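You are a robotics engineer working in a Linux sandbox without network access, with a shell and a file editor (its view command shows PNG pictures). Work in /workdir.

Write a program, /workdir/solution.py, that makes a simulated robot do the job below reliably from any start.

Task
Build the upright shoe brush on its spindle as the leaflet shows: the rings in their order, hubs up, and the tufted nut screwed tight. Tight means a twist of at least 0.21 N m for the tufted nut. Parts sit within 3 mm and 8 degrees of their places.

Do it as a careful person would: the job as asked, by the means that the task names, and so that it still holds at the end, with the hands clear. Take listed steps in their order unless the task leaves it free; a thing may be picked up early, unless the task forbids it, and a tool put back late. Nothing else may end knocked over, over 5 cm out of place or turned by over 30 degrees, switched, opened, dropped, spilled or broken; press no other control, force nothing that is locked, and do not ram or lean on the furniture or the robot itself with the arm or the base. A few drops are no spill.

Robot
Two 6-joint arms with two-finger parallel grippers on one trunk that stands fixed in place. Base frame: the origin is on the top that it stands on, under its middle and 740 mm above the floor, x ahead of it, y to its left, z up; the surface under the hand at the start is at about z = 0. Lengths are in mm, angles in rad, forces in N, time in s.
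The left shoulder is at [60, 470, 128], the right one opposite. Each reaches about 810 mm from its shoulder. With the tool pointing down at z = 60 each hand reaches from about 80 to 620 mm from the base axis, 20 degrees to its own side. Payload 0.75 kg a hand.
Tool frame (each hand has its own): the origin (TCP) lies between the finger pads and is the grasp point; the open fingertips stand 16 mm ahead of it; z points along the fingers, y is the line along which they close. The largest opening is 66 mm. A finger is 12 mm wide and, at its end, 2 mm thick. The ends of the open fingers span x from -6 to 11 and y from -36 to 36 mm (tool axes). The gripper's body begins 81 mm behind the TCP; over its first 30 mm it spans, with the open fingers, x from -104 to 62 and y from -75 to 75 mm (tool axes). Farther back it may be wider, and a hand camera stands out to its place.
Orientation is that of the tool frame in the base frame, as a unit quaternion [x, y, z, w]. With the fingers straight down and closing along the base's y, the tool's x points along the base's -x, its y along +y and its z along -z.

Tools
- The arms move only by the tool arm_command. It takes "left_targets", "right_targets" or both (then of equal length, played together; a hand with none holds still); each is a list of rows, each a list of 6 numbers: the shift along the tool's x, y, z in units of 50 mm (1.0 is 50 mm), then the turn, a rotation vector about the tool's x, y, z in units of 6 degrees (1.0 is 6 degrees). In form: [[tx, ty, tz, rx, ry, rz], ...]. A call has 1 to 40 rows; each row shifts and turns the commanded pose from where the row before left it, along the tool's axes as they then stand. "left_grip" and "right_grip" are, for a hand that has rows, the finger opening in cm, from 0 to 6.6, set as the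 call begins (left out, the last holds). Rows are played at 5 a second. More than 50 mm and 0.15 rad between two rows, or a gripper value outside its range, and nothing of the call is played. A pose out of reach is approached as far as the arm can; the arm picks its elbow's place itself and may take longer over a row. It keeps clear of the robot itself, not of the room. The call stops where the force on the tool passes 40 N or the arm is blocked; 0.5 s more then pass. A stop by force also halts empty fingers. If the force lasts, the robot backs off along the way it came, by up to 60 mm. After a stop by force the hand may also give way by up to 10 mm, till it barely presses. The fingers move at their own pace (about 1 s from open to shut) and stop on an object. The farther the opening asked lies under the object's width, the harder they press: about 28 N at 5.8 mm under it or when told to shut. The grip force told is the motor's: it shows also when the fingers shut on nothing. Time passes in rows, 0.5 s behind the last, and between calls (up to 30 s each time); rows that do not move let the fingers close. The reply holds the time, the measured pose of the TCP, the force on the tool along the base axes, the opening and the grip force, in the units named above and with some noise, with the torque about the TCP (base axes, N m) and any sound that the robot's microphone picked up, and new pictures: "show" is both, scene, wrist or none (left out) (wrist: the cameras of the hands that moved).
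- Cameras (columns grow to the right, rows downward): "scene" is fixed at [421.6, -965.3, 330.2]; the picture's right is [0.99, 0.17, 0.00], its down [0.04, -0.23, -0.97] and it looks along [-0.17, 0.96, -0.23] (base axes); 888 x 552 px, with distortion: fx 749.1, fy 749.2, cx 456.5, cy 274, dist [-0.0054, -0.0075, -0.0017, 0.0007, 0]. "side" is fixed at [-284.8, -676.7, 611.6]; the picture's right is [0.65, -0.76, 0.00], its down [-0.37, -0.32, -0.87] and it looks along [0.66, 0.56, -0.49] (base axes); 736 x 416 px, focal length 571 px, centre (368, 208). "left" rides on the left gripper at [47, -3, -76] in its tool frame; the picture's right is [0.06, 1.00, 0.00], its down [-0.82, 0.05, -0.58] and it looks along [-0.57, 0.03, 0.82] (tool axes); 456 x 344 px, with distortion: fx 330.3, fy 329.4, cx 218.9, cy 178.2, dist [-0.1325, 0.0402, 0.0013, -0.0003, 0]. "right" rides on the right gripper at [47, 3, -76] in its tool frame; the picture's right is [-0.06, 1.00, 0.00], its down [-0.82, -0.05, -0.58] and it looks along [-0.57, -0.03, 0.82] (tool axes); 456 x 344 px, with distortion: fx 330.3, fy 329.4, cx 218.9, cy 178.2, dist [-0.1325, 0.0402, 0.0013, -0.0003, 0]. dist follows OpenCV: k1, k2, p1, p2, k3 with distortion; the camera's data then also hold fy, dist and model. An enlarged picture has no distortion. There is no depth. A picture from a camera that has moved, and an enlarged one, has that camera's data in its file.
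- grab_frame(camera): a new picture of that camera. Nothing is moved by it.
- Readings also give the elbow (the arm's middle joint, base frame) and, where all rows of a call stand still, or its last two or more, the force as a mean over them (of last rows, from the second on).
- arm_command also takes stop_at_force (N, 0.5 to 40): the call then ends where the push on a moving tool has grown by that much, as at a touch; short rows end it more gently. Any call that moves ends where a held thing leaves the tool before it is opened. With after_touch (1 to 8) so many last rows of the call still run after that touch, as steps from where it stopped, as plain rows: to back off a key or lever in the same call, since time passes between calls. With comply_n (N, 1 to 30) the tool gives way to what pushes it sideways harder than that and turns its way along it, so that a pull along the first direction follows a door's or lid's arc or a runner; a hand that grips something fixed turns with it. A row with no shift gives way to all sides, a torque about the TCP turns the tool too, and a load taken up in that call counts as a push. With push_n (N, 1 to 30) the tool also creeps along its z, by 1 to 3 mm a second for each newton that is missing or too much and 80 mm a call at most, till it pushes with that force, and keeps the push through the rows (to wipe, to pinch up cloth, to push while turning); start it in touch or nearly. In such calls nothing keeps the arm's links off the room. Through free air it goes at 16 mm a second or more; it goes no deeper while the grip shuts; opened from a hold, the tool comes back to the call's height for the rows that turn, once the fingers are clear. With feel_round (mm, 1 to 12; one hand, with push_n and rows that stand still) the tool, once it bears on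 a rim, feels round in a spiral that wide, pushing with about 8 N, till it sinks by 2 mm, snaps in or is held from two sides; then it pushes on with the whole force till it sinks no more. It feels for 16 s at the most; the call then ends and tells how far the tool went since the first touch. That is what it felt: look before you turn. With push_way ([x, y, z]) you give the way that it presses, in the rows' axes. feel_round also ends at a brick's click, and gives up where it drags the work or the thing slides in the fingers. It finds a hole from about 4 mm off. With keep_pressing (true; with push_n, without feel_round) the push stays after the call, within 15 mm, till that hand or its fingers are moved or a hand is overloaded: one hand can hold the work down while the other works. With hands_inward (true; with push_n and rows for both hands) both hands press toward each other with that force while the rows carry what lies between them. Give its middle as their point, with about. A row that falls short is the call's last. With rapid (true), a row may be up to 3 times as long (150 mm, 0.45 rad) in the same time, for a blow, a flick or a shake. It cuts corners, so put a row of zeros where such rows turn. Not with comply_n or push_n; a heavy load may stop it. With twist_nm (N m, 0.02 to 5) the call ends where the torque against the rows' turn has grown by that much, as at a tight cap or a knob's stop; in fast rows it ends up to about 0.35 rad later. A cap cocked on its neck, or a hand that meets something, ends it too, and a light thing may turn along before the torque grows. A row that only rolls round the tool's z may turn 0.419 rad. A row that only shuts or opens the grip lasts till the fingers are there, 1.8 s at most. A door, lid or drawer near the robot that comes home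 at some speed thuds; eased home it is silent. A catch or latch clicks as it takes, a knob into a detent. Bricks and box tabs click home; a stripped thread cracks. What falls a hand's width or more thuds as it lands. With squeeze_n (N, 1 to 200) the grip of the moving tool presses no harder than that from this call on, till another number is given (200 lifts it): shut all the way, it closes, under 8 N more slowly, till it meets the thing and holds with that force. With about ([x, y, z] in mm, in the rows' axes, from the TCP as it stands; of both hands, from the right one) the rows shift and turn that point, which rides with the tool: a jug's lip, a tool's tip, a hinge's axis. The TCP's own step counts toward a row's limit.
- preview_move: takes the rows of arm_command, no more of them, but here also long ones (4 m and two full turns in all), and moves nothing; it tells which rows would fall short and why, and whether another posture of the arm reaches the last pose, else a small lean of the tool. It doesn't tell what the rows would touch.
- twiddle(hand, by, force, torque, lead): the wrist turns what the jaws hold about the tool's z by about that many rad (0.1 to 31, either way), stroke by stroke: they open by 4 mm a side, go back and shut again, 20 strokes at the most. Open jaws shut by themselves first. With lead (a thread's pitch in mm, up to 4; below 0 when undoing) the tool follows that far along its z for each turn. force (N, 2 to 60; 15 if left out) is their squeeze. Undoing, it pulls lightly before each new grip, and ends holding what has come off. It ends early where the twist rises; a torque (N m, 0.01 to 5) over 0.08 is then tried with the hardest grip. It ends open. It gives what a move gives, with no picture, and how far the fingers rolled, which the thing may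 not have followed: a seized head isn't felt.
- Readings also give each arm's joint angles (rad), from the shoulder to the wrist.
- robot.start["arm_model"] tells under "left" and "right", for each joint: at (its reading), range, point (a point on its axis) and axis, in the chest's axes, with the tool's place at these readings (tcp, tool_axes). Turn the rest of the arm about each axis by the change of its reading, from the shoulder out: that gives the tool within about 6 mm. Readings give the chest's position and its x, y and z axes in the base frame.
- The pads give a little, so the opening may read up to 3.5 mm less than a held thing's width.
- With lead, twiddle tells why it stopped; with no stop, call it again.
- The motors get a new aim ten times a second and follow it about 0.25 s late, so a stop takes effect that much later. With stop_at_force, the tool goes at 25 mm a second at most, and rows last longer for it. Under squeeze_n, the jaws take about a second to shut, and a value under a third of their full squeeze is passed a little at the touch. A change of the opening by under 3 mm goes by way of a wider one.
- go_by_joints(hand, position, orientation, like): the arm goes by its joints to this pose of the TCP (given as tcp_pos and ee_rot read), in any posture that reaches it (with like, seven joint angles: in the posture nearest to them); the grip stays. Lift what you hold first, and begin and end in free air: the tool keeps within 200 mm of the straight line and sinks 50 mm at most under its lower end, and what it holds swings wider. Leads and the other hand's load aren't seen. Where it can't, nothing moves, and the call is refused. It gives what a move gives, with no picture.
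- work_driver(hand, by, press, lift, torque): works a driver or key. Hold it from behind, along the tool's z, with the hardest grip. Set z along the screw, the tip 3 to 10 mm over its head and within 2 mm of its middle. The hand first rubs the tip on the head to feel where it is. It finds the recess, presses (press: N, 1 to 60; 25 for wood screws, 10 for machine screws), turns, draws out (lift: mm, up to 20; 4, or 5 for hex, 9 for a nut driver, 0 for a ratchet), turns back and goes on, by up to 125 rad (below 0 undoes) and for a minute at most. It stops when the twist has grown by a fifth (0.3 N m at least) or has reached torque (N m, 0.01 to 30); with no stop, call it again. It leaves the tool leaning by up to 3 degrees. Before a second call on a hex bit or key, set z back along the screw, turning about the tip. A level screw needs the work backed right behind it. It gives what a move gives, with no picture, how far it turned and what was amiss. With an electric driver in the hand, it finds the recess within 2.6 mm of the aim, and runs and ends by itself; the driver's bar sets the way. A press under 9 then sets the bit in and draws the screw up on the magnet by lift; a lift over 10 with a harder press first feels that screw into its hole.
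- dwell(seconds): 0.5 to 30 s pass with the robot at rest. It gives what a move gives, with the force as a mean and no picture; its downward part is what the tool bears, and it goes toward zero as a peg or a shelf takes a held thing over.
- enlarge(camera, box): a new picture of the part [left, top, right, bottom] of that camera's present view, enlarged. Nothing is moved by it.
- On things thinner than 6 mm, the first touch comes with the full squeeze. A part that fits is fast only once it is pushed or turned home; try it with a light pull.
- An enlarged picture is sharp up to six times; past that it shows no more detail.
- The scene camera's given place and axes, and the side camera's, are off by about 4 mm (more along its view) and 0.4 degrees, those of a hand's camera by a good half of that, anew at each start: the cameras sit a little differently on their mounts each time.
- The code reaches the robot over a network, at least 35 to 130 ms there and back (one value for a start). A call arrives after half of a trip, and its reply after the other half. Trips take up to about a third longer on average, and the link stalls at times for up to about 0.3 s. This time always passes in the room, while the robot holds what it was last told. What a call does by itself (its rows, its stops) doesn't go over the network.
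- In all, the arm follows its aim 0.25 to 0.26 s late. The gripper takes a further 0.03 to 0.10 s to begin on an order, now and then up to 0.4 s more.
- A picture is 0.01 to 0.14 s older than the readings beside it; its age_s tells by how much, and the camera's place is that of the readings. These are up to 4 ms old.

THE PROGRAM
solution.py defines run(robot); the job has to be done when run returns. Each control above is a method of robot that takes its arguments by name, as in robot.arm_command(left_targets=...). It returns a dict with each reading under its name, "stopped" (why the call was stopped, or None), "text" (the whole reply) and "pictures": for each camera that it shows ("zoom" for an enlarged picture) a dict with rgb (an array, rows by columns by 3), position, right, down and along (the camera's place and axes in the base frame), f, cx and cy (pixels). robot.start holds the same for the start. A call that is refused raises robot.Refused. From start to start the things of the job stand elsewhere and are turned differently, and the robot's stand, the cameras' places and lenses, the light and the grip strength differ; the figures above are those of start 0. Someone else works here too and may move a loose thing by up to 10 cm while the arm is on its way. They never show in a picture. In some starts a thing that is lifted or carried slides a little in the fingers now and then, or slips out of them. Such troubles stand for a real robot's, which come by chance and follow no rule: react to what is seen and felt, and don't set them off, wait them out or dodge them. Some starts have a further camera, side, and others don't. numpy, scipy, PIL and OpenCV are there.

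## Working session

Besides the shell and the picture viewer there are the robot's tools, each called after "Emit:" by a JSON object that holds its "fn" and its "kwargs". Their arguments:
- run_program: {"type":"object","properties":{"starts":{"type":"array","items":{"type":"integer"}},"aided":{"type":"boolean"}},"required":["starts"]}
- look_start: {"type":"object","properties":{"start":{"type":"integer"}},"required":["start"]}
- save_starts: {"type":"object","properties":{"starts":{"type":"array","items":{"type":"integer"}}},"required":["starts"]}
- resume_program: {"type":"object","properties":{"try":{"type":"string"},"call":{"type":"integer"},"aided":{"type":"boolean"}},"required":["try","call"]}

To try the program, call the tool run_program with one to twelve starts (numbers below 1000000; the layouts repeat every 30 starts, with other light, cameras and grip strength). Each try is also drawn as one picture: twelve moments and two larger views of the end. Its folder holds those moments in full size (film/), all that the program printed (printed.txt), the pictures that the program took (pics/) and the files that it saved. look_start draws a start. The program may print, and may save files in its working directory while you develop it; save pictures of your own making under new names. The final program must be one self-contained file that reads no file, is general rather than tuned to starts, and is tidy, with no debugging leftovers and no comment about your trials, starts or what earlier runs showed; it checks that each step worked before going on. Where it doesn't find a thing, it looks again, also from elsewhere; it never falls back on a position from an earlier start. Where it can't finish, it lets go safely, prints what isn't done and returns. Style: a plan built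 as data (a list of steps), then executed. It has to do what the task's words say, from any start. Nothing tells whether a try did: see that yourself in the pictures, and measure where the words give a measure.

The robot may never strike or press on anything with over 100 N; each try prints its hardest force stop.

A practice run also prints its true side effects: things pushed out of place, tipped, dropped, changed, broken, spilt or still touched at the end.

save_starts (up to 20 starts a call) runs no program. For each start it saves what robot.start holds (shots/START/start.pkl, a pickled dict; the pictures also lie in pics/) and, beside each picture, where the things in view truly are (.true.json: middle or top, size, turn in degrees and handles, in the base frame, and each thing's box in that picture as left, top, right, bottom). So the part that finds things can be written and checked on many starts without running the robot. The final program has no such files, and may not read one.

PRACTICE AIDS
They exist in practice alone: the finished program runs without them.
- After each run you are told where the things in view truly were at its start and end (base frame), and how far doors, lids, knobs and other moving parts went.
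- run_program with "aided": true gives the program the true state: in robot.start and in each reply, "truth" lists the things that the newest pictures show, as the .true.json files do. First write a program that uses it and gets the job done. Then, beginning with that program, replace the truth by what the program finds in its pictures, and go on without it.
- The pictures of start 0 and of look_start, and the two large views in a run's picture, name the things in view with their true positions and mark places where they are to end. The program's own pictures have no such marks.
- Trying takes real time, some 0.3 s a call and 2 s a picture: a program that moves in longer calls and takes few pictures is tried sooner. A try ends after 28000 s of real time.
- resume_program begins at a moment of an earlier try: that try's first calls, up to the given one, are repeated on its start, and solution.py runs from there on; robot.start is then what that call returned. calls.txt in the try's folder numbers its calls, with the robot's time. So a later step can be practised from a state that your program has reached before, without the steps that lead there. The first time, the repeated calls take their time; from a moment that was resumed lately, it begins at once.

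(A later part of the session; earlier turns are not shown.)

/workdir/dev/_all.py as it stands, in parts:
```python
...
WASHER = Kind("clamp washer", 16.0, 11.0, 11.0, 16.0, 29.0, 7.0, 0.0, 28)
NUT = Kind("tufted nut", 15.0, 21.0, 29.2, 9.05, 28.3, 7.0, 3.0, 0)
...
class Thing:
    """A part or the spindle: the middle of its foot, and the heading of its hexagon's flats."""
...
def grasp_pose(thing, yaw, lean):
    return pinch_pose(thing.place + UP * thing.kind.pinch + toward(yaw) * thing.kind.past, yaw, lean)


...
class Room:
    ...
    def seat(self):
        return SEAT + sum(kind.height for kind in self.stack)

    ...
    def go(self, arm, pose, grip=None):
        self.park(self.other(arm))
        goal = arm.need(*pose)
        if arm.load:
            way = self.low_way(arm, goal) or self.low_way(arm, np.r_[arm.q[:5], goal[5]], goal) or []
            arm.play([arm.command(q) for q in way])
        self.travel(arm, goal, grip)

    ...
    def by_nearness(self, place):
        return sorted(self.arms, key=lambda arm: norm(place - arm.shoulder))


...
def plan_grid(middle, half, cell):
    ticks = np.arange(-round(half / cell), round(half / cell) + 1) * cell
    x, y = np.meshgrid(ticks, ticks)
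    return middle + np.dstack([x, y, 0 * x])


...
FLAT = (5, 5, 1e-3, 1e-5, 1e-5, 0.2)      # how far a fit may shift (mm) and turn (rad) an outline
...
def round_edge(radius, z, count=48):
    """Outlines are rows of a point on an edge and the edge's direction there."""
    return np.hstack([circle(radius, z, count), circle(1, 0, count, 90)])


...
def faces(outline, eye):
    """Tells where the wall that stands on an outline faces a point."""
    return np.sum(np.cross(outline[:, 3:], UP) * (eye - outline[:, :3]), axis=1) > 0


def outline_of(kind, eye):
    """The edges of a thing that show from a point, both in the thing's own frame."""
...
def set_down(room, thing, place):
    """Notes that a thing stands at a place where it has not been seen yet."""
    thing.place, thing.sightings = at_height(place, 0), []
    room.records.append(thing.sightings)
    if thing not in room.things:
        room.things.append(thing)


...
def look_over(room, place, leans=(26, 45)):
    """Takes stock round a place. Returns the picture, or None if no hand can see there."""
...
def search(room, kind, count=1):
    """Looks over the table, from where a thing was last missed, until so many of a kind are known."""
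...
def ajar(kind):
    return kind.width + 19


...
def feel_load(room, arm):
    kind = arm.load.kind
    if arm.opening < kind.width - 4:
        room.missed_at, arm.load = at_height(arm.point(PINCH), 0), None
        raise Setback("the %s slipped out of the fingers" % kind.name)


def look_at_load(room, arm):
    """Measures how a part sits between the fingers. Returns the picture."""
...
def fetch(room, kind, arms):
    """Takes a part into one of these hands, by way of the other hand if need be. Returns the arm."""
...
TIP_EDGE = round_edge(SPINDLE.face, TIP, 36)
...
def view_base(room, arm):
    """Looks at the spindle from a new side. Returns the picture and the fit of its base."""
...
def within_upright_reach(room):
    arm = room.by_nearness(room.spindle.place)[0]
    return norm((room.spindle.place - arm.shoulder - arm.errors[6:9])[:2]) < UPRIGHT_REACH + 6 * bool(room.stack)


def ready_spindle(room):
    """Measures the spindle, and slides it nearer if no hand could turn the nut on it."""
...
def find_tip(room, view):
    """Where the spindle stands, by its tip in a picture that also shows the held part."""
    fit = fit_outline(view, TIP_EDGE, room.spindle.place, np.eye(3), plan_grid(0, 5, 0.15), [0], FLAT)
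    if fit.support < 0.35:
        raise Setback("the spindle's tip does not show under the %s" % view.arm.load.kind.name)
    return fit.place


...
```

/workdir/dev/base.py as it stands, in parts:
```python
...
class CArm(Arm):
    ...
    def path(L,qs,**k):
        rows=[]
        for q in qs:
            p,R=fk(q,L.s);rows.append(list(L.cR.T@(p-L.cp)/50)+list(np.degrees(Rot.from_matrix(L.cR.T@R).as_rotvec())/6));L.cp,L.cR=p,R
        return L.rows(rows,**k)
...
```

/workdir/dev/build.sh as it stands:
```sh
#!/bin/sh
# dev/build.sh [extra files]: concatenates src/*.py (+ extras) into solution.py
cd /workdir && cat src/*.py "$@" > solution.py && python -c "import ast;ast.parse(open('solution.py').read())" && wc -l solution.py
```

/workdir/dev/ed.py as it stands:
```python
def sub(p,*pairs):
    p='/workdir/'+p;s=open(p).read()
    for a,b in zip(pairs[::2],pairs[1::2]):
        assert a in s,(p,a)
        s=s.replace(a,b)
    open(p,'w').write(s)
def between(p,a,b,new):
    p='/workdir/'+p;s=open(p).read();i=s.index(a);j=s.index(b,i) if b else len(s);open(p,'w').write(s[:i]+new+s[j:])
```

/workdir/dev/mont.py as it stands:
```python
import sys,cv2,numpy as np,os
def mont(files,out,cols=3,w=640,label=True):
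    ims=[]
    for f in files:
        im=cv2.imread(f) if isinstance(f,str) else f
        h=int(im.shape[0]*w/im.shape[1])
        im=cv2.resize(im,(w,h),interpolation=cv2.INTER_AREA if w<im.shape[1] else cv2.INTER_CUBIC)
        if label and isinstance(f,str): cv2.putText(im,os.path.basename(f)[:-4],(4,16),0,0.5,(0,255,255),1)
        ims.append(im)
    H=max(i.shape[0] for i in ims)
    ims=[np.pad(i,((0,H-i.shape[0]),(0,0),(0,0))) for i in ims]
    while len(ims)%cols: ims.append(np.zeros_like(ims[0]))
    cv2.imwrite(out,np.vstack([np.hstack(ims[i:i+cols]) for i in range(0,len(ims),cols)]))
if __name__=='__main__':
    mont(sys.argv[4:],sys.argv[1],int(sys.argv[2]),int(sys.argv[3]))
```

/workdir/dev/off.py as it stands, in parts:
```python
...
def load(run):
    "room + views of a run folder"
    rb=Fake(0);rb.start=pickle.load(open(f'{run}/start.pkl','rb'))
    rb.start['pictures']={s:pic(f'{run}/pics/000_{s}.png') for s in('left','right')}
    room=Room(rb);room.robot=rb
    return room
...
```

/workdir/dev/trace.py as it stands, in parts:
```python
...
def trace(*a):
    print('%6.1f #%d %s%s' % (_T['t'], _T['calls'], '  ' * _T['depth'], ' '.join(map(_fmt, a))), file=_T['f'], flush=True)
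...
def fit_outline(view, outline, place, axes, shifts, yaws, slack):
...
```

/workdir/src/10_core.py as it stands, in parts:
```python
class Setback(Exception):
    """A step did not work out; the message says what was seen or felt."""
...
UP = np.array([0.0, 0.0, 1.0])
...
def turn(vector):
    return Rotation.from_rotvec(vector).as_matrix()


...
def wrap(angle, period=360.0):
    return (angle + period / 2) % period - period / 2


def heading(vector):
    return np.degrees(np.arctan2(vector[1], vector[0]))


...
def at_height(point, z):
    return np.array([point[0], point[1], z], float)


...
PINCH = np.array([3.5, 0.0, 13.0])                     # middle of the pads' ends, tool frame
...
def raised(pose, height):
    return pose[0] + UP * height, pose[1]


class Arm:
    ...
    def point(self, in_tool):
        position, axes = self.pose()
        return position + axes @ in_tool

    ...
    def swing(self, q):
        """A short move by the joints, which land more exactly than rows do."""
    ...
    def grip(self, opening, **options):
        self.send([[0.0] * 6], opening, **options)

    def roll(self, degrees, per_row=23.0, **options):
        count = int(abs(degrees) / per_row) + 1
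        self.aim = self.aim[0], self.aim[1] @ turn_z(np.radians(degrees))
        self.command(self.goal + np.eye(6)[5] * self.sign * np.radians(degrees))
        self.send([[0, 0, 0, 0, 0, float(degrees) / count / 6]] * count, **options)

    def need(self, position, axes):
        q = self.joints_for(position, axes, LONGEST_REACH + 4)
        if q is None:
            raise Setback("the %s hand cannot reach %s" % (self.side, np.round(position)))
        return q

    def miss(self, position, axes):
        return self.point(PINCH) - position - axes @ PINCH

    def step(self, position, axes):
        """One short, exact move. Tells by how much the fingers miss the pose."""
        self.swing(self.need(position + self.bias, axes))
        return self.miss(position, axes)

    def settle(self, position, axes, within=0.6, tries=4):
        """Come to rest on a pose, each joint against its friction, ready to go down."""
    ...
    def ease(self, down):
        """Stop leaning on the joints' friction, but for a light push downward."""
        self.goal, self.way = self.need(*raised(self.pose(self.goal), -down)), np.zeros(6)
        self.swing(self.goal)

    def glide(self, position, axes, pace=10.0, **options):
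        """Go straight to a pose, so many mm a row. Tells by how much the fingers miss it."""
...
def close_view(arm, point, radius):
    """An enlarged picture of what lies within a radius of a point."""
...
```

Emit:
{"fn": "run_program", "kwargs": {"starts": [9,10,14,15,16,17,18,19], "aided": true}}

```text
start 9: the program ran to its end; ended at 648 s after 578 calls; force stops 0; side effects: none; picture: runs/026_start9/film.png
truly, at the start (base frame, mm): brush spindle middle [259.0, -33.0, 100.0], turned 0.0 degrees; drive collar middle [89.0, -29.0, 7.0], turned -91.0 degrees; stiff brush ring middle [417.0, 86.0, 12.0], turned -77.0 degrees; fibre brush ring middle [275.0, 369.0, 12.0], turned -105.0 degrees; stiff brush ring middle [456.0, 197.0, 12.0], turned -131.0 degrees; soft brush ring middle [144.0, 79.0, 12.0], turned -111.0 degrees; fibre brush ring middle [214.0, -297.0, 12.0], turned 90.0 degrees; soft brush ring middle [110.0, 210.0, 12.0], turned 41.0 degrees; clamp washer middle [361.0, 183.0, 6.0], turned 111.0 degrees; tufted nut middle [85.0, -155.0, 16.0], turned -35.0 degrees; leaflet middle [475.0, -224.0, 133.0], turned -97.0 degrees
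truly, at the end (base frame, mm): brush spindle middle [260.0, -36.0, 100.0], turned -3.0 degrees; drive collar middle [260.0, -36.0, 33.0], turned -123.0 degrees; stiff brush ring middle [260.0, -36.0, 51.0], turned -63.0 degrees; fibre brush ring middle [260.0, -36.0, 143.0], turned -3.0 degrees; stiff brush ring middle [260.0, -35.0, 97.0], turned 116.0 degrees; soft brush ring middle [260.0, -36.0, 166.0], turned 115.0 degrees; fibre brush ring middle [260.0, -35.0, 74.0], turned -124.0 degrees; soft brush ring middle [260.0, -35.0, 120.0], turned 175.0 degrees; clamp washer middle [260.0, -36.0, 183.0], turned -63.0 degrees; tufted nut middle [260.0, -36.0, 204.0], turned -57.0 degrees; leaflet middle [475.0, -224.0, 133.0], turned -97.0 degrees
screw the tufted nut tight: the tufted nut does not show on the washer
screw the tufted nut tight: the tufted nut does not show on the washer
the tufted nut took a twist of 0.40 N m

start 10: the program ran to its end; ended at 606 s after 505 calls; force stops 0; side effects: none; picture: runs/026_start10/film.png
truly, at the start (base frame, mm): brush spindle middle [453.0, 98.0, 100.0], turned -92.0 degrees; drive collar middle [247.0, -67.0, 7.0], turned 168.0 degrees; stiff brush ring middle [375.0, -311.0, 12.0], turned -65.0 degrees; fibre brush ring middle [451.0, 260.0, 12.0], turned 117.0 degrees; stiff brush ring middle [369.0, 284.0, 12.0], turned 93.0 degrees; soft brush ring middle [258.0, 154.0, 12.0], turned 22.0 degrees; fibre brush ring middle [111.0, -189.0, 12.0], turned -156.0 degrees; soft brush ring middle [283.0, 56.0, 12.0], turned 143.0 degrees; clamp washer middle [471.0, -42.0, 6.0], turned 162.0 degrees; tufted nut middle [266.0, 268.0, 16.0], turned 146.0 degrees; leaflet middle [550.0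, -328.0, 133.0], turned -88.0 degrees
truly, at the end (base frame, mm): brush spindle middle [425.0, 128.0, 100.0], turned -92.0 degrees; drive collar middle [425.0, 128.0, 33.0], turned 148.0 degrees; stiff brush ring middle [424.0, 128.0, 97.0], turned -94.0 degrees; fibre brush ring middle [425.0, 128.0, 74.0], turned -32.0 degrees; stiff brush ring middle [424.0, 128.0, 51.0], turned -152.0 degrees; soft brush ring middle [424.0, 128.0, 120.0], turned -93.0 degrees; fibre brush ring middle [425.0, 128.0, 143.0], turned -92.0 degrees; soft brush ring middle [425.0, 128.0, 166.0], turned -91.0 degrees; clamp washer middle [425.0, 128.0, 183.0], turned 148.0 degrees; tufted nut middle [425.0, 128.0, 206.0], turned -120.0 degrees; leaflet middle [550.0, -328.0, 133.0], turned -88.0 degrees
the tufted nut took a twist of 0.34 N m

start 14: the program ran to its end; ended at 540 s after 408 calls; force stops 0; side effects: none; picture: runs/026_start14/film.png
truly, at the start (base frame, mm): brush spindle middle [334.0, -16.0, 100.0], turned -117.0 degrees; drive collar middle [157.0, -32.0, 7.0], turned 4.0 degrees; stiff brush ring middle [116.0, -155.0, 12.0], turned 45.0 degrees; fibre brush ring middle [460.0, 46.0, 12.0], turned 171.0 degrees; stiff brush ring middle [456.0, 315.0, 12.0], turned -169.0 degrees; soft brush ring middle [325.0, 148.0, 12.0], turned -64.0 degrees; fibre brush ring middle [324.0, -304.0, 12.0], turned -110.0 degrees; soft brush ring middle [168.0, 143.0, 12.0], turned -84.0 degrees; clamp washer middle [458.0, 190.0, 6.0], turned 147.0 degrees; tufted nut middle [312.0, -131.0, 16.0], turned 98.0 degrees; leaflet middle [539.0, -234.0, 133.0], turned -88.0 degrees
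truly, at the end (base frame, mm): brush spindle middle [261.0, 26.0, 100.0], turned -127.0 degrees; drive collar middle [261.0, 26.0, 33.0], turned -7.0 degrees; stiff brush ring middle [261.0, 26.0, 51.0], turned 173.0 degrees; fibre brush ring middle [261.0, 26.0, 143.0], turned 172.0 degrees; stiff brush ring middle [261.0, 26.0, 97.0], turned -68.0 degrees; soft brush ring middle [261.0, 26.0, 120.0], turned 53.0 degrees; fibre brush ring middle [261.0, 26.0, 74.0], turned 52.0 degrees; soft brush ring middle [261.0, 26.0, 166.0], turned 173.0 degrees; clamp washer middle [261.0, 26.0, 183.0], turned 46.0 degrees; tufted nut middle [261.0, 26.0, 206.0], turned -95.0 degrees; leaflet middle [539.0, -234.0, 133.0], turned -88.0 degrees
make the spindle ready: the spindle's tip is not to be made out
make the spindle ready: the spindle is not where it was seen
the tufted nut took a twist of 0.33 N m

start 15: the program ran to its end; ended at 683 s after 571 calls; force stops 0; side effects: none; picture: runs/026_start15/film.png
truly, at the start (base frame, mm): brush spindle middle [354.0, 65.0, 100.0], turned -90.0 degrees; drive collar middle [347.0, -137.0, 7.0], turned 155.0 degrees; stiff brush ring middle [276.0, -241.0, 12.0], turned -75.0 degrees; fibre brush ring middle [231.0, 150.0, 12.0], turned -76.0 degrees; stiff brush ring middle [379.0, 295.0, 12.0], turned -115.0 degrees; soft brush ring middle [250.0, 14.0, 12.0], turned 176.0 degrees; fibre brush ring middle [131.0, -42.0, 12.0], turned -147.0 degrees; soft brush ring middle [281.0, 391.0, 12.0], turned -125.0 degrees; clamp washer middle [455.0, 187.0, 6.0], turned -151.0 degrees; tufted nut middle [545.0, 106.0, 16.0], turned -107.0 degrees; leaflet middle [556.0, -187.0, 133.0], turned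 -99.0 degrees
truly, at the end (base frame, mm): brush spindle middle [349.0, 70.0, 100.0], turned -101.0 degrees; drive collar middle [349.0, 70.0, 33.0], turned -161.0 degrees; stiff brush ring middle [349.0, 70.0, 51.0], turned -101.0 degrees; fibre brush ring middle [349.0, 70.0, 74.0], turned -164.0 degrees; stiff brush ring middle [349.0, 70.0, 97.0], turned -44.0 degrees; soft brush ring middle [349.0, 70.0, 166.0], turned 134.0 degrees; fibre brush ring middle [349.0, 70.0, 143.0], turned -104.0 degrees; soft brush ring middle [349.0, 70.0, 120.0], turned -44.0 degrees; clamp washer middle [349.0, 70.0, 183.0], turned -168.0 degrees; tufted nut middle [349.0, 70.0, 205.0], turned 79.0 degrees; leaflet middle [556.0, -187.0, 133.0], turned -99.0 degrees
put on the drive collar: the fingers shut to 0.0 mm on the drive collar
put on the drive collar: the drive collar is not where it was seen
screw the tufted nut tight: the tufted nut does not show on the spindle
the tufted nut took a twist of 0.38 N m

start 16: the program ran to its end; ended at 541 s after 448 calls; force stops 0; side effects: none; picture: runs/026_start16/film.png
truly, at the start (base frame, mm): brush spindle middle [284.0, 36.0, 100.0], turned -97.0 degrees; drive collar middle [187.0, 211.0, 7.0], turned -129.0 degrees; stiff brush ring middle [126.0, -8.0, 12.0], turned -174.0 degrees; fibre brush ring middle [165.0, 100.0, 12.0], turned -42.0 degrees; stiff brush ring middle [313.0, 180.0, 12.0], turned 6.0 degrees; soft brush ring middle [214.0, -102.0, 12.0], turned 143.0 degrees; fibre brush ring middle [143.0, -202.0, 12.0], turned 45.0 degrees; soft brush ring middle [416.0, 62.0, 12.0], turned -82.0 degrees; clamp washer middle [232.0, 340.0, 6.0], turned -122.0 degrees; tufted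 nut middle [86.0, 59.0, 16.0], turned 152.0 degrees; leaflet middle [498.0, -248.0, 133.0], turned -100.0 degrees
truly, at the end (base frame, mm): brush spindle middle [278.0, 33.0, 100.0], turned -122.0 degrees; drive collar middle [277.0, 33.0, 33.0], turned -122.0 degrees; stiff brush ring middle [277.0, 34.0, 97.0], turned 118.0 degrees; fibre brush ring middle [278.0, 33.0, 74.0], turned 58.0 degrees; stiff brush ring middle [277.0, 34.0, 51.0], turned 58.0 degrees; soft brush ring middle [277.0, 33.0, 120.0], turned -62.0 degrees; fibre brush ring middle [277.0, 33.0, 143.0], turned -124.0 degrees; soft brush ring middle [277.0, 34.0, 166.0], turned -123.0 degrees; clamp washer middle [278.0, 33.0, 183.0], turned -69.0 degrees; tufted nut middle [278.0, 33.0, 205.0], turned -2.0 degrees; leaflet middle [498.0, -248.0, 133.0], turned -100.0 degrees
the tufted nut took a twist of 0.32 N m

start 17: the program ran to its end; ended at 594 s after 484 calls; force stops 0; side effects: none; picture: runs/026_start17/film.png
truly, at the start (base frame, mm): brush spindle middle [325.0, 34.0, 100.0], turned -79.0 degrees; drive collar middle [185.0, -25.0, 7.0], turned -70.0 degrees; stiff brush ring middle [318.0, -103.0, 12.0], turned -50.0 degrees; fibre brush ring middle [289.0, 167.0, 12.0], turned -137.0 degrees; stiff brush ring middle [267.0, 403.0, 12.0], turned -178.0 degrees; soft brush ring middle [158.0, -132.0, 12.0], turned 61.0 degrees; fibre brush ring middle [178.0, 116.0, 12.0], turned -154.0 degrees; soft brush ring middle [205.0, 319.0, 12.0], turned -10.0 degrees; clamp washer middle [240.0, -111.0, 6.0], turned 135.0 degrees; tufted nut middle [274.0, -255.0, 16.0], turned 127.0 degrees; leaflet middle [510.0, -274.0, 133.0], turned -101.0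 degrees
truly, at the end (base frame, mm): brush spindle middle [335.0, 43.0, 100.0], turned -117.0 degrees; drive collar middle [335.0, 43.0, 33.0], turned -116.0 degrees; stiff brush ring middle [335.0, 43.0, 97.0], turned -58.0 degrees; fibre brush ring middle [336.0, 43.0, 74.0], turned -57.0 degrees; stiff brush ring middle [335.0, 43.0, 51.0], turned -117.0 degrees; soft brush ring middle [335.0, 43.0, 120.0], turned 63.0 degrees; fibre brush ring middle [335.0, 43.0, 143.0], turned -57.0 degrees; soft brush ring middle [335.0, 43.0, 166.0], turned 63.0 degrees; clamp washer middle [335.0, 43.0, 183.0], turned 119.0 degrees; tufted nut middle [335.0, 43.0, 206.0], turned -57.0 degrees; leaflet middle [510.0, -274.0, 133.0], turned -101.0 degrees
put on the drive collar: the drive collar slipped out of the fingers
screw the tufted nut tight: the tufted nut does not show on the spindle
the tufted nut took a twist of 0.39 N m

start 18: the program ran to its end; ended at 698 s after 613 calls; force stops 0; side effects: none; picture: runs/026_start18/film.png
truly, at the start (base frame, mm): brush spindle middle [320.0, -2.0, 100.0], turned 4.0 degrees; drive collar middle [300.0, -154.0, 7.0], turned 78.0 degrees; stiff brush ring middle [251.0, -351.0, 12.0], turned 77.0 degrees; fibre brush ring middle [467.0, 226.0, 12.0], turned -99.0 degrees; stiff brush ring middle [336.0, 275.0, 12.0], turned 155.0 degrees; soft brush ring middle [393.0, -230.0, 12.0], turned -116.0 degrees; fibre brush ring middle [129.0, -113.0, 12.0], turned 167.0 degrees; soft brush ring middle [289.0, 159.0, 12.0], turned 105.0 degrees; clamp washer middle [576.0, 171.0, 6.0], turned 73.0 degrees; tufted nut middle [363.0, 158.0, 16.0], turned 12.0 degrees; leaflet middle [563.0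, -166.0, 133.0], turned -93.0 degrees
truly, at the end (base frame, mm): brush spindle middle [293.0, -24.0, 100.0], turned -23.0 degrees; drive collar middle [293.0, -25.0, 33.0], turned 37.0 degrees; stiff brush ring middle [293.0, -24.0, 97.0], turned -144.0 degrees; fibre brush ring middle [293.0, -25.0, 74.0], turned -83.0 degrees; stiff brush ring middle [293.0, -24.0, 51.0], turned -82.0 degrees; soft brush ring middle [293.0, -25.0, 166.0], turned -23.0 degrees; fibre brush ring middle [292.0, -24.0, 143.0], turned -23.0 degrees; soft brush ring middle [293.0, -25.0, 120.0], turned -144.0 degrees; clamp washer middle [293.0, -24.0, 183.0], turned 30.0 degrees; tufted nut middle [293.0, -24.0, 205.0], turned 103.0 degrees; leaflet middle [563.0, -166.0, 133.0], turned -93.0 degrees
screw the tufted nut tight: the tufted nut does not show on the washer
screw the tufted nut tight: the fingers shut to 32.3 mm on the tufted nut
screw the tufted nut tight: the tufted nut does not show on the spindle
the tufted nut took a twist of 0.31 N m

start 19: the program ran to its end; ended at 518 s after 423 calls; force stops 0; side effects: none; picture: runs/026_start19/film.png
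truly, at the start (base frame, mm): brush spindle middle [390.0, 9.0, 100.0], turned -164.0 degrees; drive collar middle [274.0, 62.0, 7.0], turned -84.0 degrees; stiff brush ring middle [179.0, -374.0, 12.0], turned -33.0 degrees; fibre brush ring middle [429.0, 236.0, 12.0], turned 77.0 degrees; stiff brush ring middle [284.0, 188.0, 12.0], turned -70.0 degrees; soft brush ring middle [180.0, -42.0, 12.0], turned -58.0 degrees; fibre brush ring middle [107.0, -212.0, 12.0], turned -95.0 degrees; soft brush ring middle [105.0, 248.0, 12.0], turned 136.0 degrees; clamp washer middle [90.0, 3.0, 6.0], turned 141.0 degrees; tufted nut middle [212.0, 68.0, 16.0], turned -151.0 degrees; leaflet middle [472.0, -306.0, 133.0], turned -95.0 degrees
truly, at the end (base frame, mm): brush spindle middle [355.0, 64.0, 100.0], turned -167.0 degrees; drive collar middle [354.0, 64.0, 33.0], turned -108.0 degrees; stiff brush ring middle [355.0, 64.0, 97.0], turned -48.0 degrees; fibre brush ring middle [355.0, 64.0, 74.0], turned -167.0 degrees; stiff brush ring middle [355.0, 64.0, 51.0], turned -167.0 degrees; soft brush ring middle [355.0, 65.0, 120.0], turned -107.0 degrees; fibre brush ring middle [354.0, 64.0, 143.0], turned -48.0 degrees; soft brush ring middle [355.0, 65.0, 166.0], turned 11.0 degrees; clamp washer middle [355.0, 64.0, 183.0], turned -115.0 degrees; tufted nut middle [355.0, 64.0, 206.0], turned 28.0 degrees; leaflet middle [472.0, -306.0, 133.0], turned -95.0 degrees
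the tufted nut took a twist of 0.36 N m
```

```bash
cd /workdir && cat > dev/nutsum.py <<'E'
import re,sys
for d in sys.argv[1:]:
    print('##',d)
    L=open(d+'/trace.txt').read().split('\n')
    T={};out=[];on=0
    for l in L:
        if 'truth' in l:
            for i,v in re.findall(r'(\d+):(\(\S+)',l): T[int(i)]=eval(v)
        if '===== start the tufted' in l: on=1
        if not on: continue
        if 'SETBACK' in l: out.append('\n!'+l.split('SETBACK')[1]+'\n')
        if '>take_nut' in l: out.append('|')
        m=re.search(r' twist (\S+) (\S+) (\S+) (\S+)$',l)
        if m and 'took' not in l:
            t=float(m.group(2));S=T.get(0,((0,0,0),0,0))
            if t>0.05 and 9 in T: out.append('%d:%.2f(z%d n%d w%d s%d %s)'%(float(m.group(1)),t,T[9][0][2],(T[9][1]-S[1])%360,(T[8][1]-S[1]+30)%60-30,S[1],m.group(4)[:4]))
            elif t>0.05: out.append('%d:%.2f(%s)'%(float(m.group(1)),t,m.group(4)[:4]))
            else: out.append('.')
    print(' '.join(out).replace('. ','.'))
E
python dev/nutsum.py runs/026_start{9,10,14,19}
```

```text
## runs/026_start9
| | | | | .................................| .....................2170:0.07(z204 n356 w1 s-2 28.1) 2180:0.09(z204 n346 w1 s-2 28.1) 2183:0.12(z204 n343 w1 s-2 28.1) 2186:0.11(z204 n340 w1 s-2 28.1) 2189:0.11(z204 n337 w1 s-2 28.1) 2192:0.16(z204 n334 w1 s-2 28.1) 2195:0.16(z204 n331 w0 s-2 28.1) 2198:0.20(z204 n329 w0 s-2 28.1) 2201:0.23(z204 n325 w0 s-2 28.1) 2204:0.24(z204 n323 w0 s-2 28.1) 2207:0.26(z204 n320 w0 s-2 28.1) 2210:0.32(z204 n317 w0 s-2 28.1) 2213:0.36(z204 n315 w0 s-2 28.1) .................................| 1822:0.43(z204 n313 w1 s-3 28.3) 1825:0.43(z204 n310 w1 s-3 28.3) 1828:0.48(z204 n308 w1 s-3 28.3) .................................| 1823:0.25(z204 n308 w1 s-3 28.8) 1826:0.15(z204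 n308 w1 s-3 28.4) 1829:0.20(z204 n308 w0 s-3 28.3) 1832:0.26(z204 n308 w0 s-3 28.1) 1834:0.43(z204 n308 w0 s-3 28.1) 1838:0.50(z204 n306 w0 s-3 28.1)
## runs/026_start10
| | | | | ...............................| .1644:0.33(z206 n336 w-11 s-92 28.9) 1647:0.38(z206 n334 w-13 s-92 28.9) 1650:0.32(z206 n332 w-14 s-92 29.1)
## runs/026_start14
| | | | | ..1676:0.26(z206 n39 w-11 s-127 29.0) 1679:0.33(z206 n35 w-13 s-127 29.0) 1681:0.40(z206 n33 w-15 s-127 29.0)
## runs/026_start19
| | | | | 1657:0.30(z206 n202 w-12 s-167 28.9) 1661:0.36(z206 n199 w-13 s-167 28.9) 1664:0.42(z206 n196 w-15 s-167 29.2)
```

```bash
cd /workdir && python dev/nutsum.py runs/026_start{15,16,17,18}; sed -n '/===== start the tufted/,$p' runs/026_start19/trace.txt | grep -v "step" | sed 's/  */ /g' | cut -c1-150 | awk '/truth/{s=""; for(i=1;i<=NF;i++) if($i ~ /^(0|8|9):/) s=s" "$i; if(s!="") print "      ",s; next} {print}' | sed -n '18,75p'
```

```text
## runs/026_start15
| | | | | 1660:0.16(z206 n126 w-11 s-91 29.9) 1663:0.17(z206 n125 w-11 s-91 29.9) .1669:0.07(z206 n126 w-10 s-95 30.2) 1679:0.10(z206 n120 w-5 s-95 26.8) 1682:0.13(z206 n118 w-8 s-95 26.8) 1685:0.06(z206 n109 w-8 s-95 25.7) 1688:0.08(z206 n107 w-8 s-95 25.5) 1698:0.12(z206 n102 w-9 s-95 24.7) ...| 
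! the tufted nut does not show on the spindle
 .................................| ..1843:0.07(z206 n137 w-7 s-100 28.1) .1863:0.08(z206 n117 w-7 s-100 28.1) ..1879:0.08(z206 n101 w-7 s-100 28.1) .1885:0.07(z206 n95 w-8 s-100 28.1) 1895:0.07(z206 n85 w-8 s-100 28.1) 1905:0.10(z206 n75 w-8 s-100 28.1) 1908:0.08(z206 n72 w-8 s-100 28.1) 1912:0.06(z206 n69 w-8 s-100 28.1) 1915:0.08(z206 n66 w-8 s-100 28.1) ......1984:0.06(z206 n356 w-8 s-100 28.1) .....2044:0.10(z205 n297 w-8 s-100 28.1) 2048:0.06(z205 n293 w-8 s-100 28.1) ....2090:0.06(z205 n251 w-8 s-100 28.1) 2100:0.08(z205 n241 w-7 s-100 28.1) .2120:0.07(z205 n221 w-7 s-100 28.1) 2130:0.10(z205 n211 w-8 s-100 28.1) ...| 2155:0.07(z205 n188 w-8 s-100 29.1) 2164:0.42(z205 n182 w-14 s-100 29.4) 2167:0.42(z205 n181 w-16 s-100 29.6) 2170:0.30(z205 n180 w-16 s-101 29.9)
## runs/026_start16
| | | | | ......1717:0.06(z206 n358 w-4 s-97 28.4) 1727:0.08(z206 n350 w-7 s-99 28.4) ....1777:0.07(z206 n304 w-9 s-102 28.4) ..1807:0.06(z206 n279 w-8 s-107 28.4) ....1857:0.07(z205 n232 w-9 s-110 28.2) ...1897:0.09(z205 n197 w-9 s-115 28.2) 1900:0.10(z205 n195 w-9 s-116 28.2) .1906:0.07(z205 n190 w-9 s-117 28.2) .1926:0.06(z205 n172 w-9 s-119 28.2) ..1956:0.13(z205 n144 w-10 s-121 28.2) .1962:0.12(z205 n137 w-10 s-121 28.2) 1965:0.07(z205 n134 w-10 s-121 28.2) | .1977:0.27(z205 n124 w-12 s-121 28.8) 1980:0.32(z205 n122 w-14 s-121 28.8) 1983:0.38(z205 n121 w-15 s-122 29.0)
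## runs/026_start17
| | | | | 
! the tufted nut does not show on the spindle
 .................................| 1823:0.09(z206 n67 w-9 s-117 28.8) 1826:0.33(z206 n65 w-11 s-117 28.8) 1828:0.37(z206 n63 w-14 s-117 29.1) 1831:0.48(z206 n60 w-16 s-117 29.1)
## runs/026_start18
| | | | | 1369:0.27(z207 n95 w-10 s-1 29.0) 1372:0.27(z207 n94 w-12 s-1 29.4) 1375:0.24(z207 n94 w-12 s-1 29.7) 1378:0.24(z207 n94 w-13 s-2 30.0) 1381:0.23(z207 n95 w-12 s-3 30.4) 1384:0.17(z207 n95 w-11 s-4 30.4) 1387:0.13(z207 n95 w-11 s-4 30.7) 1390:0.12(z207 n95 w-10 s-4 30.7) 1393:0.07(z207 n92 w-1 s-5 27.1) 1396:0.12(z207 n89 w-4 s-5 27.1) 1399:0.15(z207 n87 w-6 s-5 27.1) 1402:0.15(z207 n85 w-8 s-5 27.1) 1405:0.19(z207 n83 w-9 s-5 27.1) 1408:0.18(z207 n79 w-10 s-5 27.1) 1411:0.14(z207 n74 w-9 s-6 26.4) 1414:0.16(z207 n73 w-9 s-8 26.1) 1417:0.10(z207 n74 w-8 s-11 26.1) 1420:0.11(z207 n74 w-8 s-14 26.1) 1423:0.12(z207 n73 w-8 s-15 25.7) 1426:0.09(z207 n73 w-8 s-18 25.7) 1429:0.10(z207 n72 w-9 s-20 25.7) 1432:0.18(z207 n71 w-9 s-21 25.4) | | 1753:0.08(z206 n110 w-8 s-21 28.1) 1763:0.12(z206 n100 w-8 s-21 28.1) 1766:0.08(z206 n97 w-8 s-21 28.1) ....1801:0.06(z206 n61 w-9 s-21 28.1) 1812:0.10(z206 n51 w-9 s-21 28.1) 1815:0.08(z206 n48 w-9 s-21 28.1) 1818:0.07(z206 n45 w-10 s-21 28.1) 1827:0.07(z206 n35 w-10 s-21 28.1) ..1858:0.10(z206 n5 w-9 s-21 28.1) 1861:0.09(z206 n2 w-10 s-21 28.1) ..1876:0.08(z206 n346 w-10 s-21 28.1) ...1902:0.07(z205 n320 w-10 s-21 28.1) 1913:0.06(z205 n310 w-10 s-21 28.1) 1922:0.10(z205 n300 w-10 s-21 28.1) 1926:0.06(z205 n297 w-10 s-21 28.1) 1929:0.06(z205 n294 w-10 s-21 28.1) ....1978:0.07(z205 n244 w-10 s-21 28.1) ..........| 
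! the fingers shut to 32.3 mm on the tufted nut
 .................................| 
! the tufted nut does not show on the spindle
 .................................| ..1843:0.18(z205 n133 w-8 s-22 29.0) 1846:0.25(z205 n130 w-10 s-22 29.0) 1849:0.33(z205 n128 w-12 s-22 29.0) 1852:0.35(z205 n126 w-13 s-23 29.0)
        9:((357,63,219),-114,0)
        9:((361,68,222),-114,1)
        9:((355,63,222),-114,0)
        9:((362,68,222),-114,1)
        9:((357,63,221),-114,0)
        9:((356,64,212),-114,0)
        9:((356,64,211),-84,0)
 451.6 #374 roll 330.16 w 28.10 N 32.90 tw 0.14 [360.1 66.3 201.7]
 451.6 #374 ===== screw the tufted nut tight 1
 451.6 #374 >take_nut left
 452.7 #375 grip 47.30 w 47.20 N 0.00 tw 0.09 [360. 66.3 201.8]
 456.4 #376 roll -329.54 w 47.20 N 0.00 tw -0.05 [357.9 66.1 205.1]
 456.4 #377 fit look_at_nut f067 sup 0.50 d [-0.15 -0.15 0.85] turn [-0. 0. -8.5] at [358.2 68.1 196.2]
 460.0 #381 grip 0 w 28.10 N 33.20 tw 0.11 [359.2 64.5 195.7]
        9:((356,64,210),-53,0)
 463.9 #382 roll 330.50 w 28.10 N 33.80 tw 0.11 [360.9 66. 194.6]
 463.9 #382 >take_nut left
 464.8 #383 grip 47.30 w 47.20 N 0.10 tw 0.11 [360.5 66.7 195. ]
 468.6 #384 roll -329.78 w 47.20 N 0.00 tw -0.06 [359.2 66. 196. ]
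 468.6 #385 fit look_at_nut f068 sup 0.64 d [-0.17 -0.01 -0.09] turn [-0. 0. -8.1] at [358. 68.3 194.1]
 472.3 #389 grip 0 w 28.10 N 32.80 tw 0.02 [358.7 65.8 198.8]
        9:((356,64,208),-24,0)
 475.8 #390 roll 331.06 w 28.10 N 32.90 tw 0.10 [360.2 66.4 197.8]
 475.8 #390 >take_nut left
 476.8 #391 grip 47.30 w 47.20 N 0.00 tw 0.08 [360.6 65.7 195.5]
 480.3 #392 roll -329.84 w 47.20 N 0.00 tw -0.08 [359.1 65.8 197.1]
 480.3 #393 fit look_at_nut f069 sup 0.69 d [ 0.29 0.25 -0.27] turn [-0. 0. -8.3] at [358.3 68.5 192.8]
 484.1 #397 grip 0 w 28.10 N 33.20 tw 0.14 [358.6 65.9 192.4]
        0:((355,64,100),-167,0)
 487.6 #398 roll 330.65 w 28.10 N 33.00 tw 0.10 [358.3 67. 191.9]
 487.6 #398 >take_nut left
        9:((355,64,207),6,0)
 488.6 #399 grip 47.30 w 47.20 N 0.10 tw 0.09 [359.7 67.5 192.5]
 492.1 #400 roll -329.63 w 47.20 N 0.00 tw -0.09 [358.9 66.3 193.9]
 492.1 #401 fit look_at_nut f070 sup 0.61 d [-1.4 0.2 0.4] turn [-0. 0. -8.7] at [356.9 68.6 192.4]
 495.6 #405 grip 0 w 28.10 N 32.60 tw 0.12 [357.7 65.1 192.3]
        8:((355,64,183),-115,0) 9:((355,64,206),37,0)
 499.2 #406 roll 330.34 w 28.10 N 32.20 tw 0.13 [359.5 66.3 191.9]
 499.2 #406 >take_nut left
 500.3 #407 grip 47.30 w 47.20 N 0.00 tw 0.09 [359.6 66.5 192.1]
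 503.9 #408 roll -329.74 w 47.20 N 0.00 tw -0.07 [358.4 65.4 191.5]
 503.9 #409 fit look_at_nut f071 sup 0.45 d [ 1.1 -3.2 3. ] turn [ 0. -0. 10.1] at [357.9 65.6 193.7]
        8:((355,64,184),-111,0)
 509.2 #415 grip 0 w 28.90 N 32.90 tw 0.09 [358. 61.2 189. ]
        8:((355,64,184),-119,0) 9:((355,64,206),35,0)
 510.1 #416 roll 10 w 28.90 N 32.60 tw 0.42 [356.4 60.8 189.1]
 510.1 #416 twist 1657.96 0.30 0.11 28.90
        8:((355,64,184),-120,0) 9:((355,64,206),32,0)
 510.9 #417 roll 3 w 28.90 N 33.10 tw 0.48 [356.1 60.9 189.2]
 510.9 #417 twist 1661.03 0.36 0.11 28.90
        8:((355,64,184),-122,0) 9:((355,64,206),29,0)
 511.6 #418 roll 3 w 29.20 N 33.00 tw 0.53 [355.7 61. 189.2]
 511.6 #418 twist 1664.01 0.42 0.11 29.20
        8:((355,64,183),-115,0) 9:((355,64,206),28,0)
 513.0 #419 grip 66.00 w 65.90 N 0.10 tw 0.07 [356.2 61.8 189.3]
 513.9 #420 roll -26.23 w 65.90 N 0.00 tw -0.10 [357.3 62.5 189.5]
 513.9 #421 fit look_at_nut f072 sup 0.60 d [-0.7 2.4 0. ] turn [-0. 0. 13.9] at [356.8 68.6 190.8]
 516.2 #422 glide [335.2 128.9 224. ] miss [ 1.8 0.5 -1.4] F [ 8.5 -10.9 6.1] w 65.90
```

```bash
cd /workdir && for s in 9 15 17 18; do grep -h "fit look_at_nut" runs/026_start$s/trace.txt | sed 's/  */ /g; s/turn.*at/at/' | cut -d' ' -f6- | tr '\n' ';'; echo; done; grep -h "fit find_tip" runs/026_start*/trace.txt | awk '{for(i=1;i<=NF;i++) if($i=="sup") print $(i+1)}' | sort -n | head -12 | tr '\n' ' '; grep -h "fit look_at_load" runs/026_start*/trace.txt | awk '{for(i=1;i<=NF;i++) if($i=="sup") print $(i+1)}' | sort -n | head -12 | tr '\n' ' '
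```

```text
f062 sup 0.55 d [ 0.2 -1. 1. ] at [261.9 -35.3 196.4];f063 sup 0.53 d [ 0.13 -0.15 0.49] at [261.9 -35.6 194.7];f064 sup 0.57 d [0.18 0.05 0.5 ] at [262. -35.7 193.6];f065 sup 0.50 d [0.29 0.19 0.47] at [262.2 -35.6 192.4];f066 sup 0.51 d [ 0.13 -0.19 0.76] at [262.2 -35.8 191.6];f067 sup 0.56 d [ 0.22 -0.15 0.66] at [262.3 -36.1 190.4];f068 sup 0.45 d [2.2 0.6 3.3] at [264.3 -35.7 192.3];f070 sup 0.45 d [2.5 0.5 1.1] at [264.3 -36.1 191.3];f071 sup 0.33 d [-0.85 0.35 0.54] at [263.3 -35.9 190.7];f073 sup 0.44 d [1.3 0.9 0.9] at [263.5 -35.7 191.1];f074 sup 0.44 d [0.1 0.1 1.1] at [263.5 -35.7 191.2];
f077 sup 0.49 d [ 0.58 -0.22 0.83] at [349.7 61.1 196.2];f078 sup 0.56 d [-0.22 -0.57 0.68] at [349.4 60.7 194.9];f079 sup 0.46 d [ 0.1 0.1 -1.9] at [349.4 60.9 191.1];f080 sup 0.57 d [-0.65 0.57 0.56] at [348.9 61.1 192.5];f081 sup 0.37 d [ 0.5 -3.3 3.7] at [349.4 57.9 194.4];f082 sup 0.34 d [-5.2 6. 4.1] at [343.7 64.8 194.7];f084 sup 0.63 d [ 0.4 -3.2 0.4] at [346. 66.2 190.6];f085 sup 0.61 d [-0.58 -0.16 0.24] at [345.4 66.1 189.3];f086 sup 0.53 d [-0.3 0.11 0.76] at [345. 66.3 189.8];
f070 sup 0.51 d [-0.06 0.15 0.66] at [329.8 38.4 196. ];f071 sup 0.65 d [ 0.13 0.19 -0.34] at [329.9 38.7 193.9];f072 sup 0.43 d [-0.08 -0.06 0.25] at [329.8 38.6 193.3];f073 sup 0.55 d [-0.07 -0.01 -0.04] at [329.7 38.6 191.9];f074 sup 0.17 d [ 4. 5.3 -2. ] at [333.7 43.9 188.8];f076 sup 0.66 d [ 1.1 -2.4 0.2] at [340.1 47.3 190.4];f077 sup 0.70 d [-0.12 0.03 0.19] at [340. 47.4 190.3];
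f067 sup 0.55 d [-0.1 0.1 1. ] at [302.1 -30.3 196.4];f068 sup 0.56 d [ 0.37 -0.23 0.42] at [302.4 -30.7 194.6];f069 sup 0.61 d [ 0.1 -0.15 0.48] at [302.4 -30.9 193.5];f070 sup 0.55 d [ 0.46 -0.11 0.93] at [302.8 -31.1 192.8];f071 sup 0.63 d [-1.5 2.2 0.5] at [301.1 -29.1 192.3];f072 sup 0.21 d [-6.7 5.7 1.3] at [294.3 -23.5 192.8];f074 sup 0.59 d [-1.8 -2. 0. ] at [288.6 -24.2 191.6];f075 sup 0.62 d [0. 0. 1.] at [288.6 -24.2 191.4];f076 sup 0.48 d [2.3 1.5 3.5] at [290.7 -22.9 192.8];f078 sup 0.35 d [0.9 2.1 1.3] at [290.6 -23.6 191.5];f080 sup 0.46 d [1.5 2.9 3.3] at [290.7 -22.4 193.5];f081 sup 0.57 d [-1.3 -2.4 -0.2] at [288.9 -25.4 189.8];
0.44 0.55 0.57 0.57 0.59 0.62 0.63 0.69 0.69 0.70 0.71 0.72 0.45 0.47 0.49 0.54 0.56 0.56 0.56 0.57 0.57 0.59 0.60 0.60 
```

```bash
cd /workdir && python dev/mont.py view/a.png 3 456 runs/026_start9/f061*.jpg runs/026_start9/f063*.jpg runs/026_start9/f068*.jpg runs/026_start9/f071*.jpg runs/026_start17/f074*.jpg runs/026_start19/f071*.jpg
```

```text
(no output)
```

View /workdir/view/a.png

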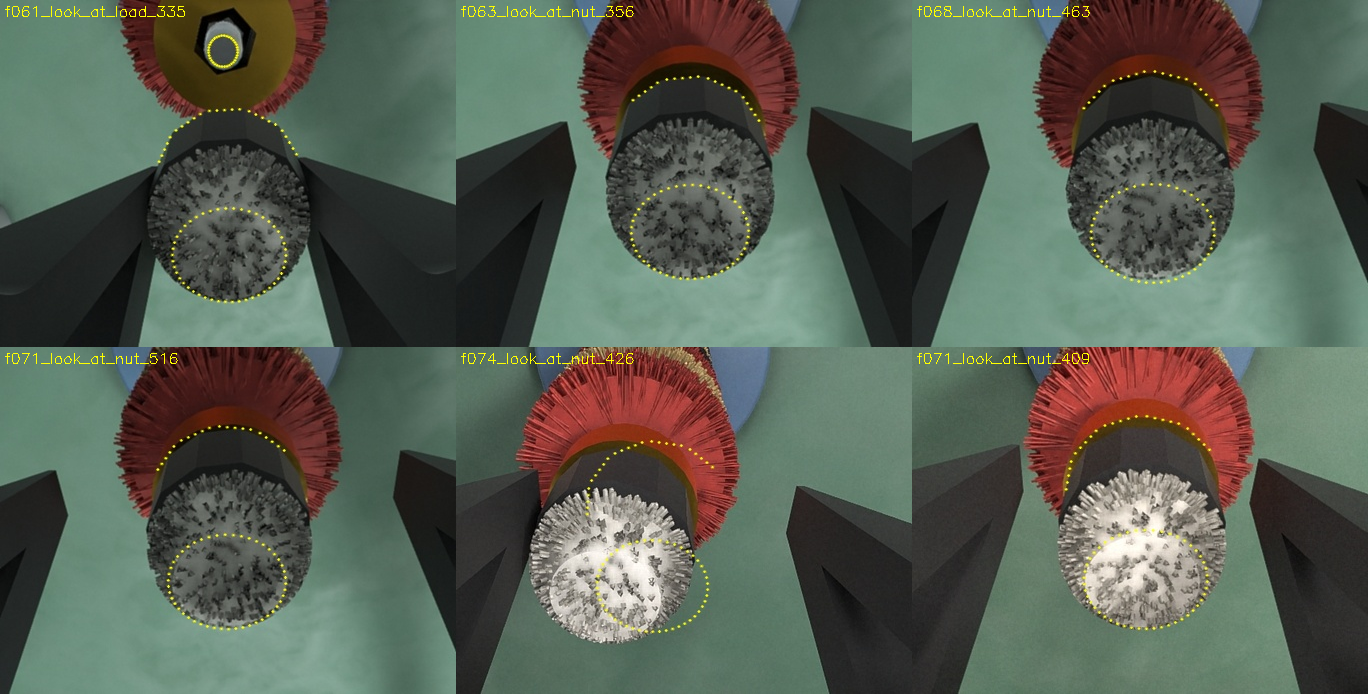

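```bash
cd /workdir && cat > src/80_nut.py <<'E'


# ------------------------------------------------------------------ the nut

PITCH, NUT_ON_TIP = 1.25, 196.5           # the thread's lead, and the nut's foot before the first turn
STROKE = 330.0                            # degrees: eleven of the nut's twelve flats
TIGHT, AIMED_TWIST = 0.23, 0.3            # N m: what counts, with some to spare, and what is enough


def stroke_pose(arm, foot):
    """The pose in which the fingers lie round an upright nut, with the wrist wound back."""
    nut = Thing(NUT, foot)
    yaw = heading(foot - arm.shoulder) + 180
    q = arm.need(*grasp_pose(nut, yaw, 0))
    return grasp_pose(nut, yaw + STROKE / 2 + arm.sign * np.degrees(q[5]), 0)


def drawn_back(pose, back, up):
    return pose[0] - pose[1][:, 0] * back + UP * up, pose[1]


def stroke_left(arm):
    return STROKE / 2 - arm.sign * np.degrees(arm.q[5])


def thread_left(room):
    """The degrees that the nut has yet to turn until it meets the washer."""
    return (NUT_ON_TIP - room.seat()) / PITCH * 360 - room.turned


def nut_foot(room):
    return at_height(room.spindle.place, room.seat() + max(thread_left(room), 0) / 360 * PITCH)


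def turn_nut(room, arm, degrees, **options):
    before = stroke_left(arm)
    arm.roll(min(degrees, before), **options)
    room.turned += before - stroke_left(arm)


def release_nut(room, arm):
    """Opens, winds the wrist back, and measures where the nut and the washer under it stand."""
    arm.grip(ajar(NUT))
    arm.roll(stroke_left(arm) - STROKE)
    foot = nut_foot(room)
    view = close_view(arm, foot + UP * 8, 32)
    rims = np.vstack([round_edge(WASHER.radius, room.seat() - foot[2] - depth, 72) for depth in (0, WASHER.height)])
    eye = view.position - foot
    outline = np.vstack([outline_of(NUT, eye), rims[faces(rims, eye / 1.5)]])
    fit = fit_outline(view, outline, foot, np.eye(3), plan_grid(0, 12, 0.35), [0], (5, 5, 0.3, 1e-5, 1e-5, 1e-5))
    if fit.support < 0.28:
        raise Setback("the tufted nut does not show on the spindle")
    set_down(room, room.spindle, fit.place)


def take_nut(room, arm):
    """Takes the nut anew by two flats, on the wrist's axis and well over the washer."""
    flats = heading(arm.pose()[1][:, 0])
    release_nut(room, arm)
    foot = nut_foot(room) + UP * 3
    yaw = heading(stroke_pose(arm, foot)[1][:, 0])
    pose = grasp_pose(Thing(NUT, foot), yaw + wrap(flats - yaw + 11, 30) - 11, 0)
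    arm.settle(*pose, within=0.6)
    arm.ease(*pose)
    arm.grip(0)
    if not holds_nut(room, arm):
        raise Setback("the fingers do not sit well on the tufted nut")


def holds_nut(room, arm):
    return abs(arm.opening - NUT.width) < 2 and arm.point(PINCH)[2] > room.seat() + 5.5 and not arm.stopped


def start_nut(room):
    """Fetches the nut, sets it on the tip and gives it its first turn."""
    room.turned = 0.0
    if room.unsure or not within_upright_reach(room):
        ready_spindle(room)
    arm = fetch(room, NUT, room.by_nearness(room.spindle.place)[:1])
    pose = stroke_pose(arm, room.spindle.place + UP * NUT_ON_TIP)
    room.go(arm, drawn_back(pose, 70, 35))
    arm.glide(*drawn_back(pose, 24, 14))
    foot = find_tip(room, look_at_load(room, arm)) + UP * NUT_ON_TIP
    pose = foot - pose[1] @ arm.load.hold[0], pose[1]
    arm.settle(*raised(pose, 9), within=0.5, tries=5)
    if arm.step(*raised(pose, -2.5))[2] > 6:
        raise Setback("the tufted nut caught on the spindle's tip")
    feel_load(room, arm)
    turn_nut(room, arm, STROKE, twist_nm=0.2)
    room.free_twists, arm.load = [arm.twist], None


def return_to_nut(room):
    """Brings the open fingers back round the nut, or starts it anew if it is not on the spindle."""
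    arm = room.by_nearness(room.spindle.place)[0]
    view, base = view_base(room, arm)
    if fit_outline(view, TIP_EDGE, base.place, np.eye(3), plan_grid(0, 6, 0.3), [0], FLAT).support > 0.55:
        return start_nut(room)
    if base.support < 0.2:
        look_over(room, room.spindle.place)
        raise Setback("the spindle is not where it was seen")
    set_down(room, room.spindle, base.place)
    pose = stroke_pose(arm, nut_foot(room) + UP * 6)
    room.go(arm, drawn_back(pose, 70, 35))
    arm.glide(*pose)


def tighten_nut(room):
    """Runs the nut down stroke by stroke, then tightens it by small steps, feeling the twist."""
    if room.unsure:
        return_to_nut(room)
    arm = room.by_nearness(room.spindle.place)[0]
    twists, most, limit = [0.0] * 3, 0.0, min(thread_left(room), 0) - 3 * STROKE
    while most < AIMED_TWIST and np.sum(np.greater(twists, 0.15)) < 12 and thread_left(room) > limit:
        if stroke_left(arm) < 3 or not holds_nut(room, arm):
            take_nut(room, arm)
        if thread_left(room) > 200:
            turn_nut(room, arm, thread_left(room) - 180, twist_nm=0.2)
        else:
            turn_nut(room, arm, 3 if max(twists[-2:]) > 0.08 else 10)
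        twists.append(arm.twist - np.median(room.free_twists))
        most = max(most, np.mean(twists[-3:]))
        if twists[-1] < 0.1:
            room.free_twists.append(arm.twist)
        trace("twist", room.turned, twists[-1], np.median(room.free_twists), arm.opening)
    clear_of_washer = arm.point(PINCH)[2] > room.seat() + 4.5
    release_nut(room, arm)
    arm.glide(*drawn_back(arm.pose(), 70, 35))
    if thread_left(room) > 120 or not clear_of_washer:
        raise Setback("something binds before the tufted nut is down")
    if most < TIGHT:
        raise Setback("the tufted nut took a twist of only %.2f N m" % most)
    print("the tufted nut took a twist of %.2f N m after %.1f turns" % (most, room.turned / 360))
E
python - <<'E'
import sys; sys.path.insert(0,'/workdir/dev')
from ed import *
between('src/10_core.py','    def ease','    def glide','''    def ease(self, position, axes):
        """Having settled on a pose, stop leaning on the joints' friction, and keep its height."""
        lift = 0.0
        for _ in range(3):
            self.goal, self.way = self.need(position + self.bias + UP * lift, axes), np.zeros(6)
            self.swing(self.goal)
            high = self.miss(position, axes)[2]
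            if abs(high) < 1.5:
                break
            lift -= high

''')
E
dev/build.sh dev/trace.py; python dev/lint.py; for s in 10 14 15 17 18 19; do ls runs/026_start$s/state* | sed 's/.*_//; s/.pkl//' | sort -n | tail -3 | tr '\n' ' '; echo; done; grep -n "^ *37[3-6]" runs/026_start19/calls.txt | cut -c1-120; ls runs/026_start19 | grep -v "^f0\|state"
```

```text
1584 solution.py
318 372 397 
285 313 353 
337 363 406 
308 337 383 
301 333 372 
320 352 374 
373:373 447.2 s go_by_joints
374:374 451.6 s arm_command
375:375 452.7 s arm_command
376:376 456.4 s arm_command
calls.txt
film
film.png
fits.pkl
pics
printed.txt
solution.py
start.pkl
trace.txt
```

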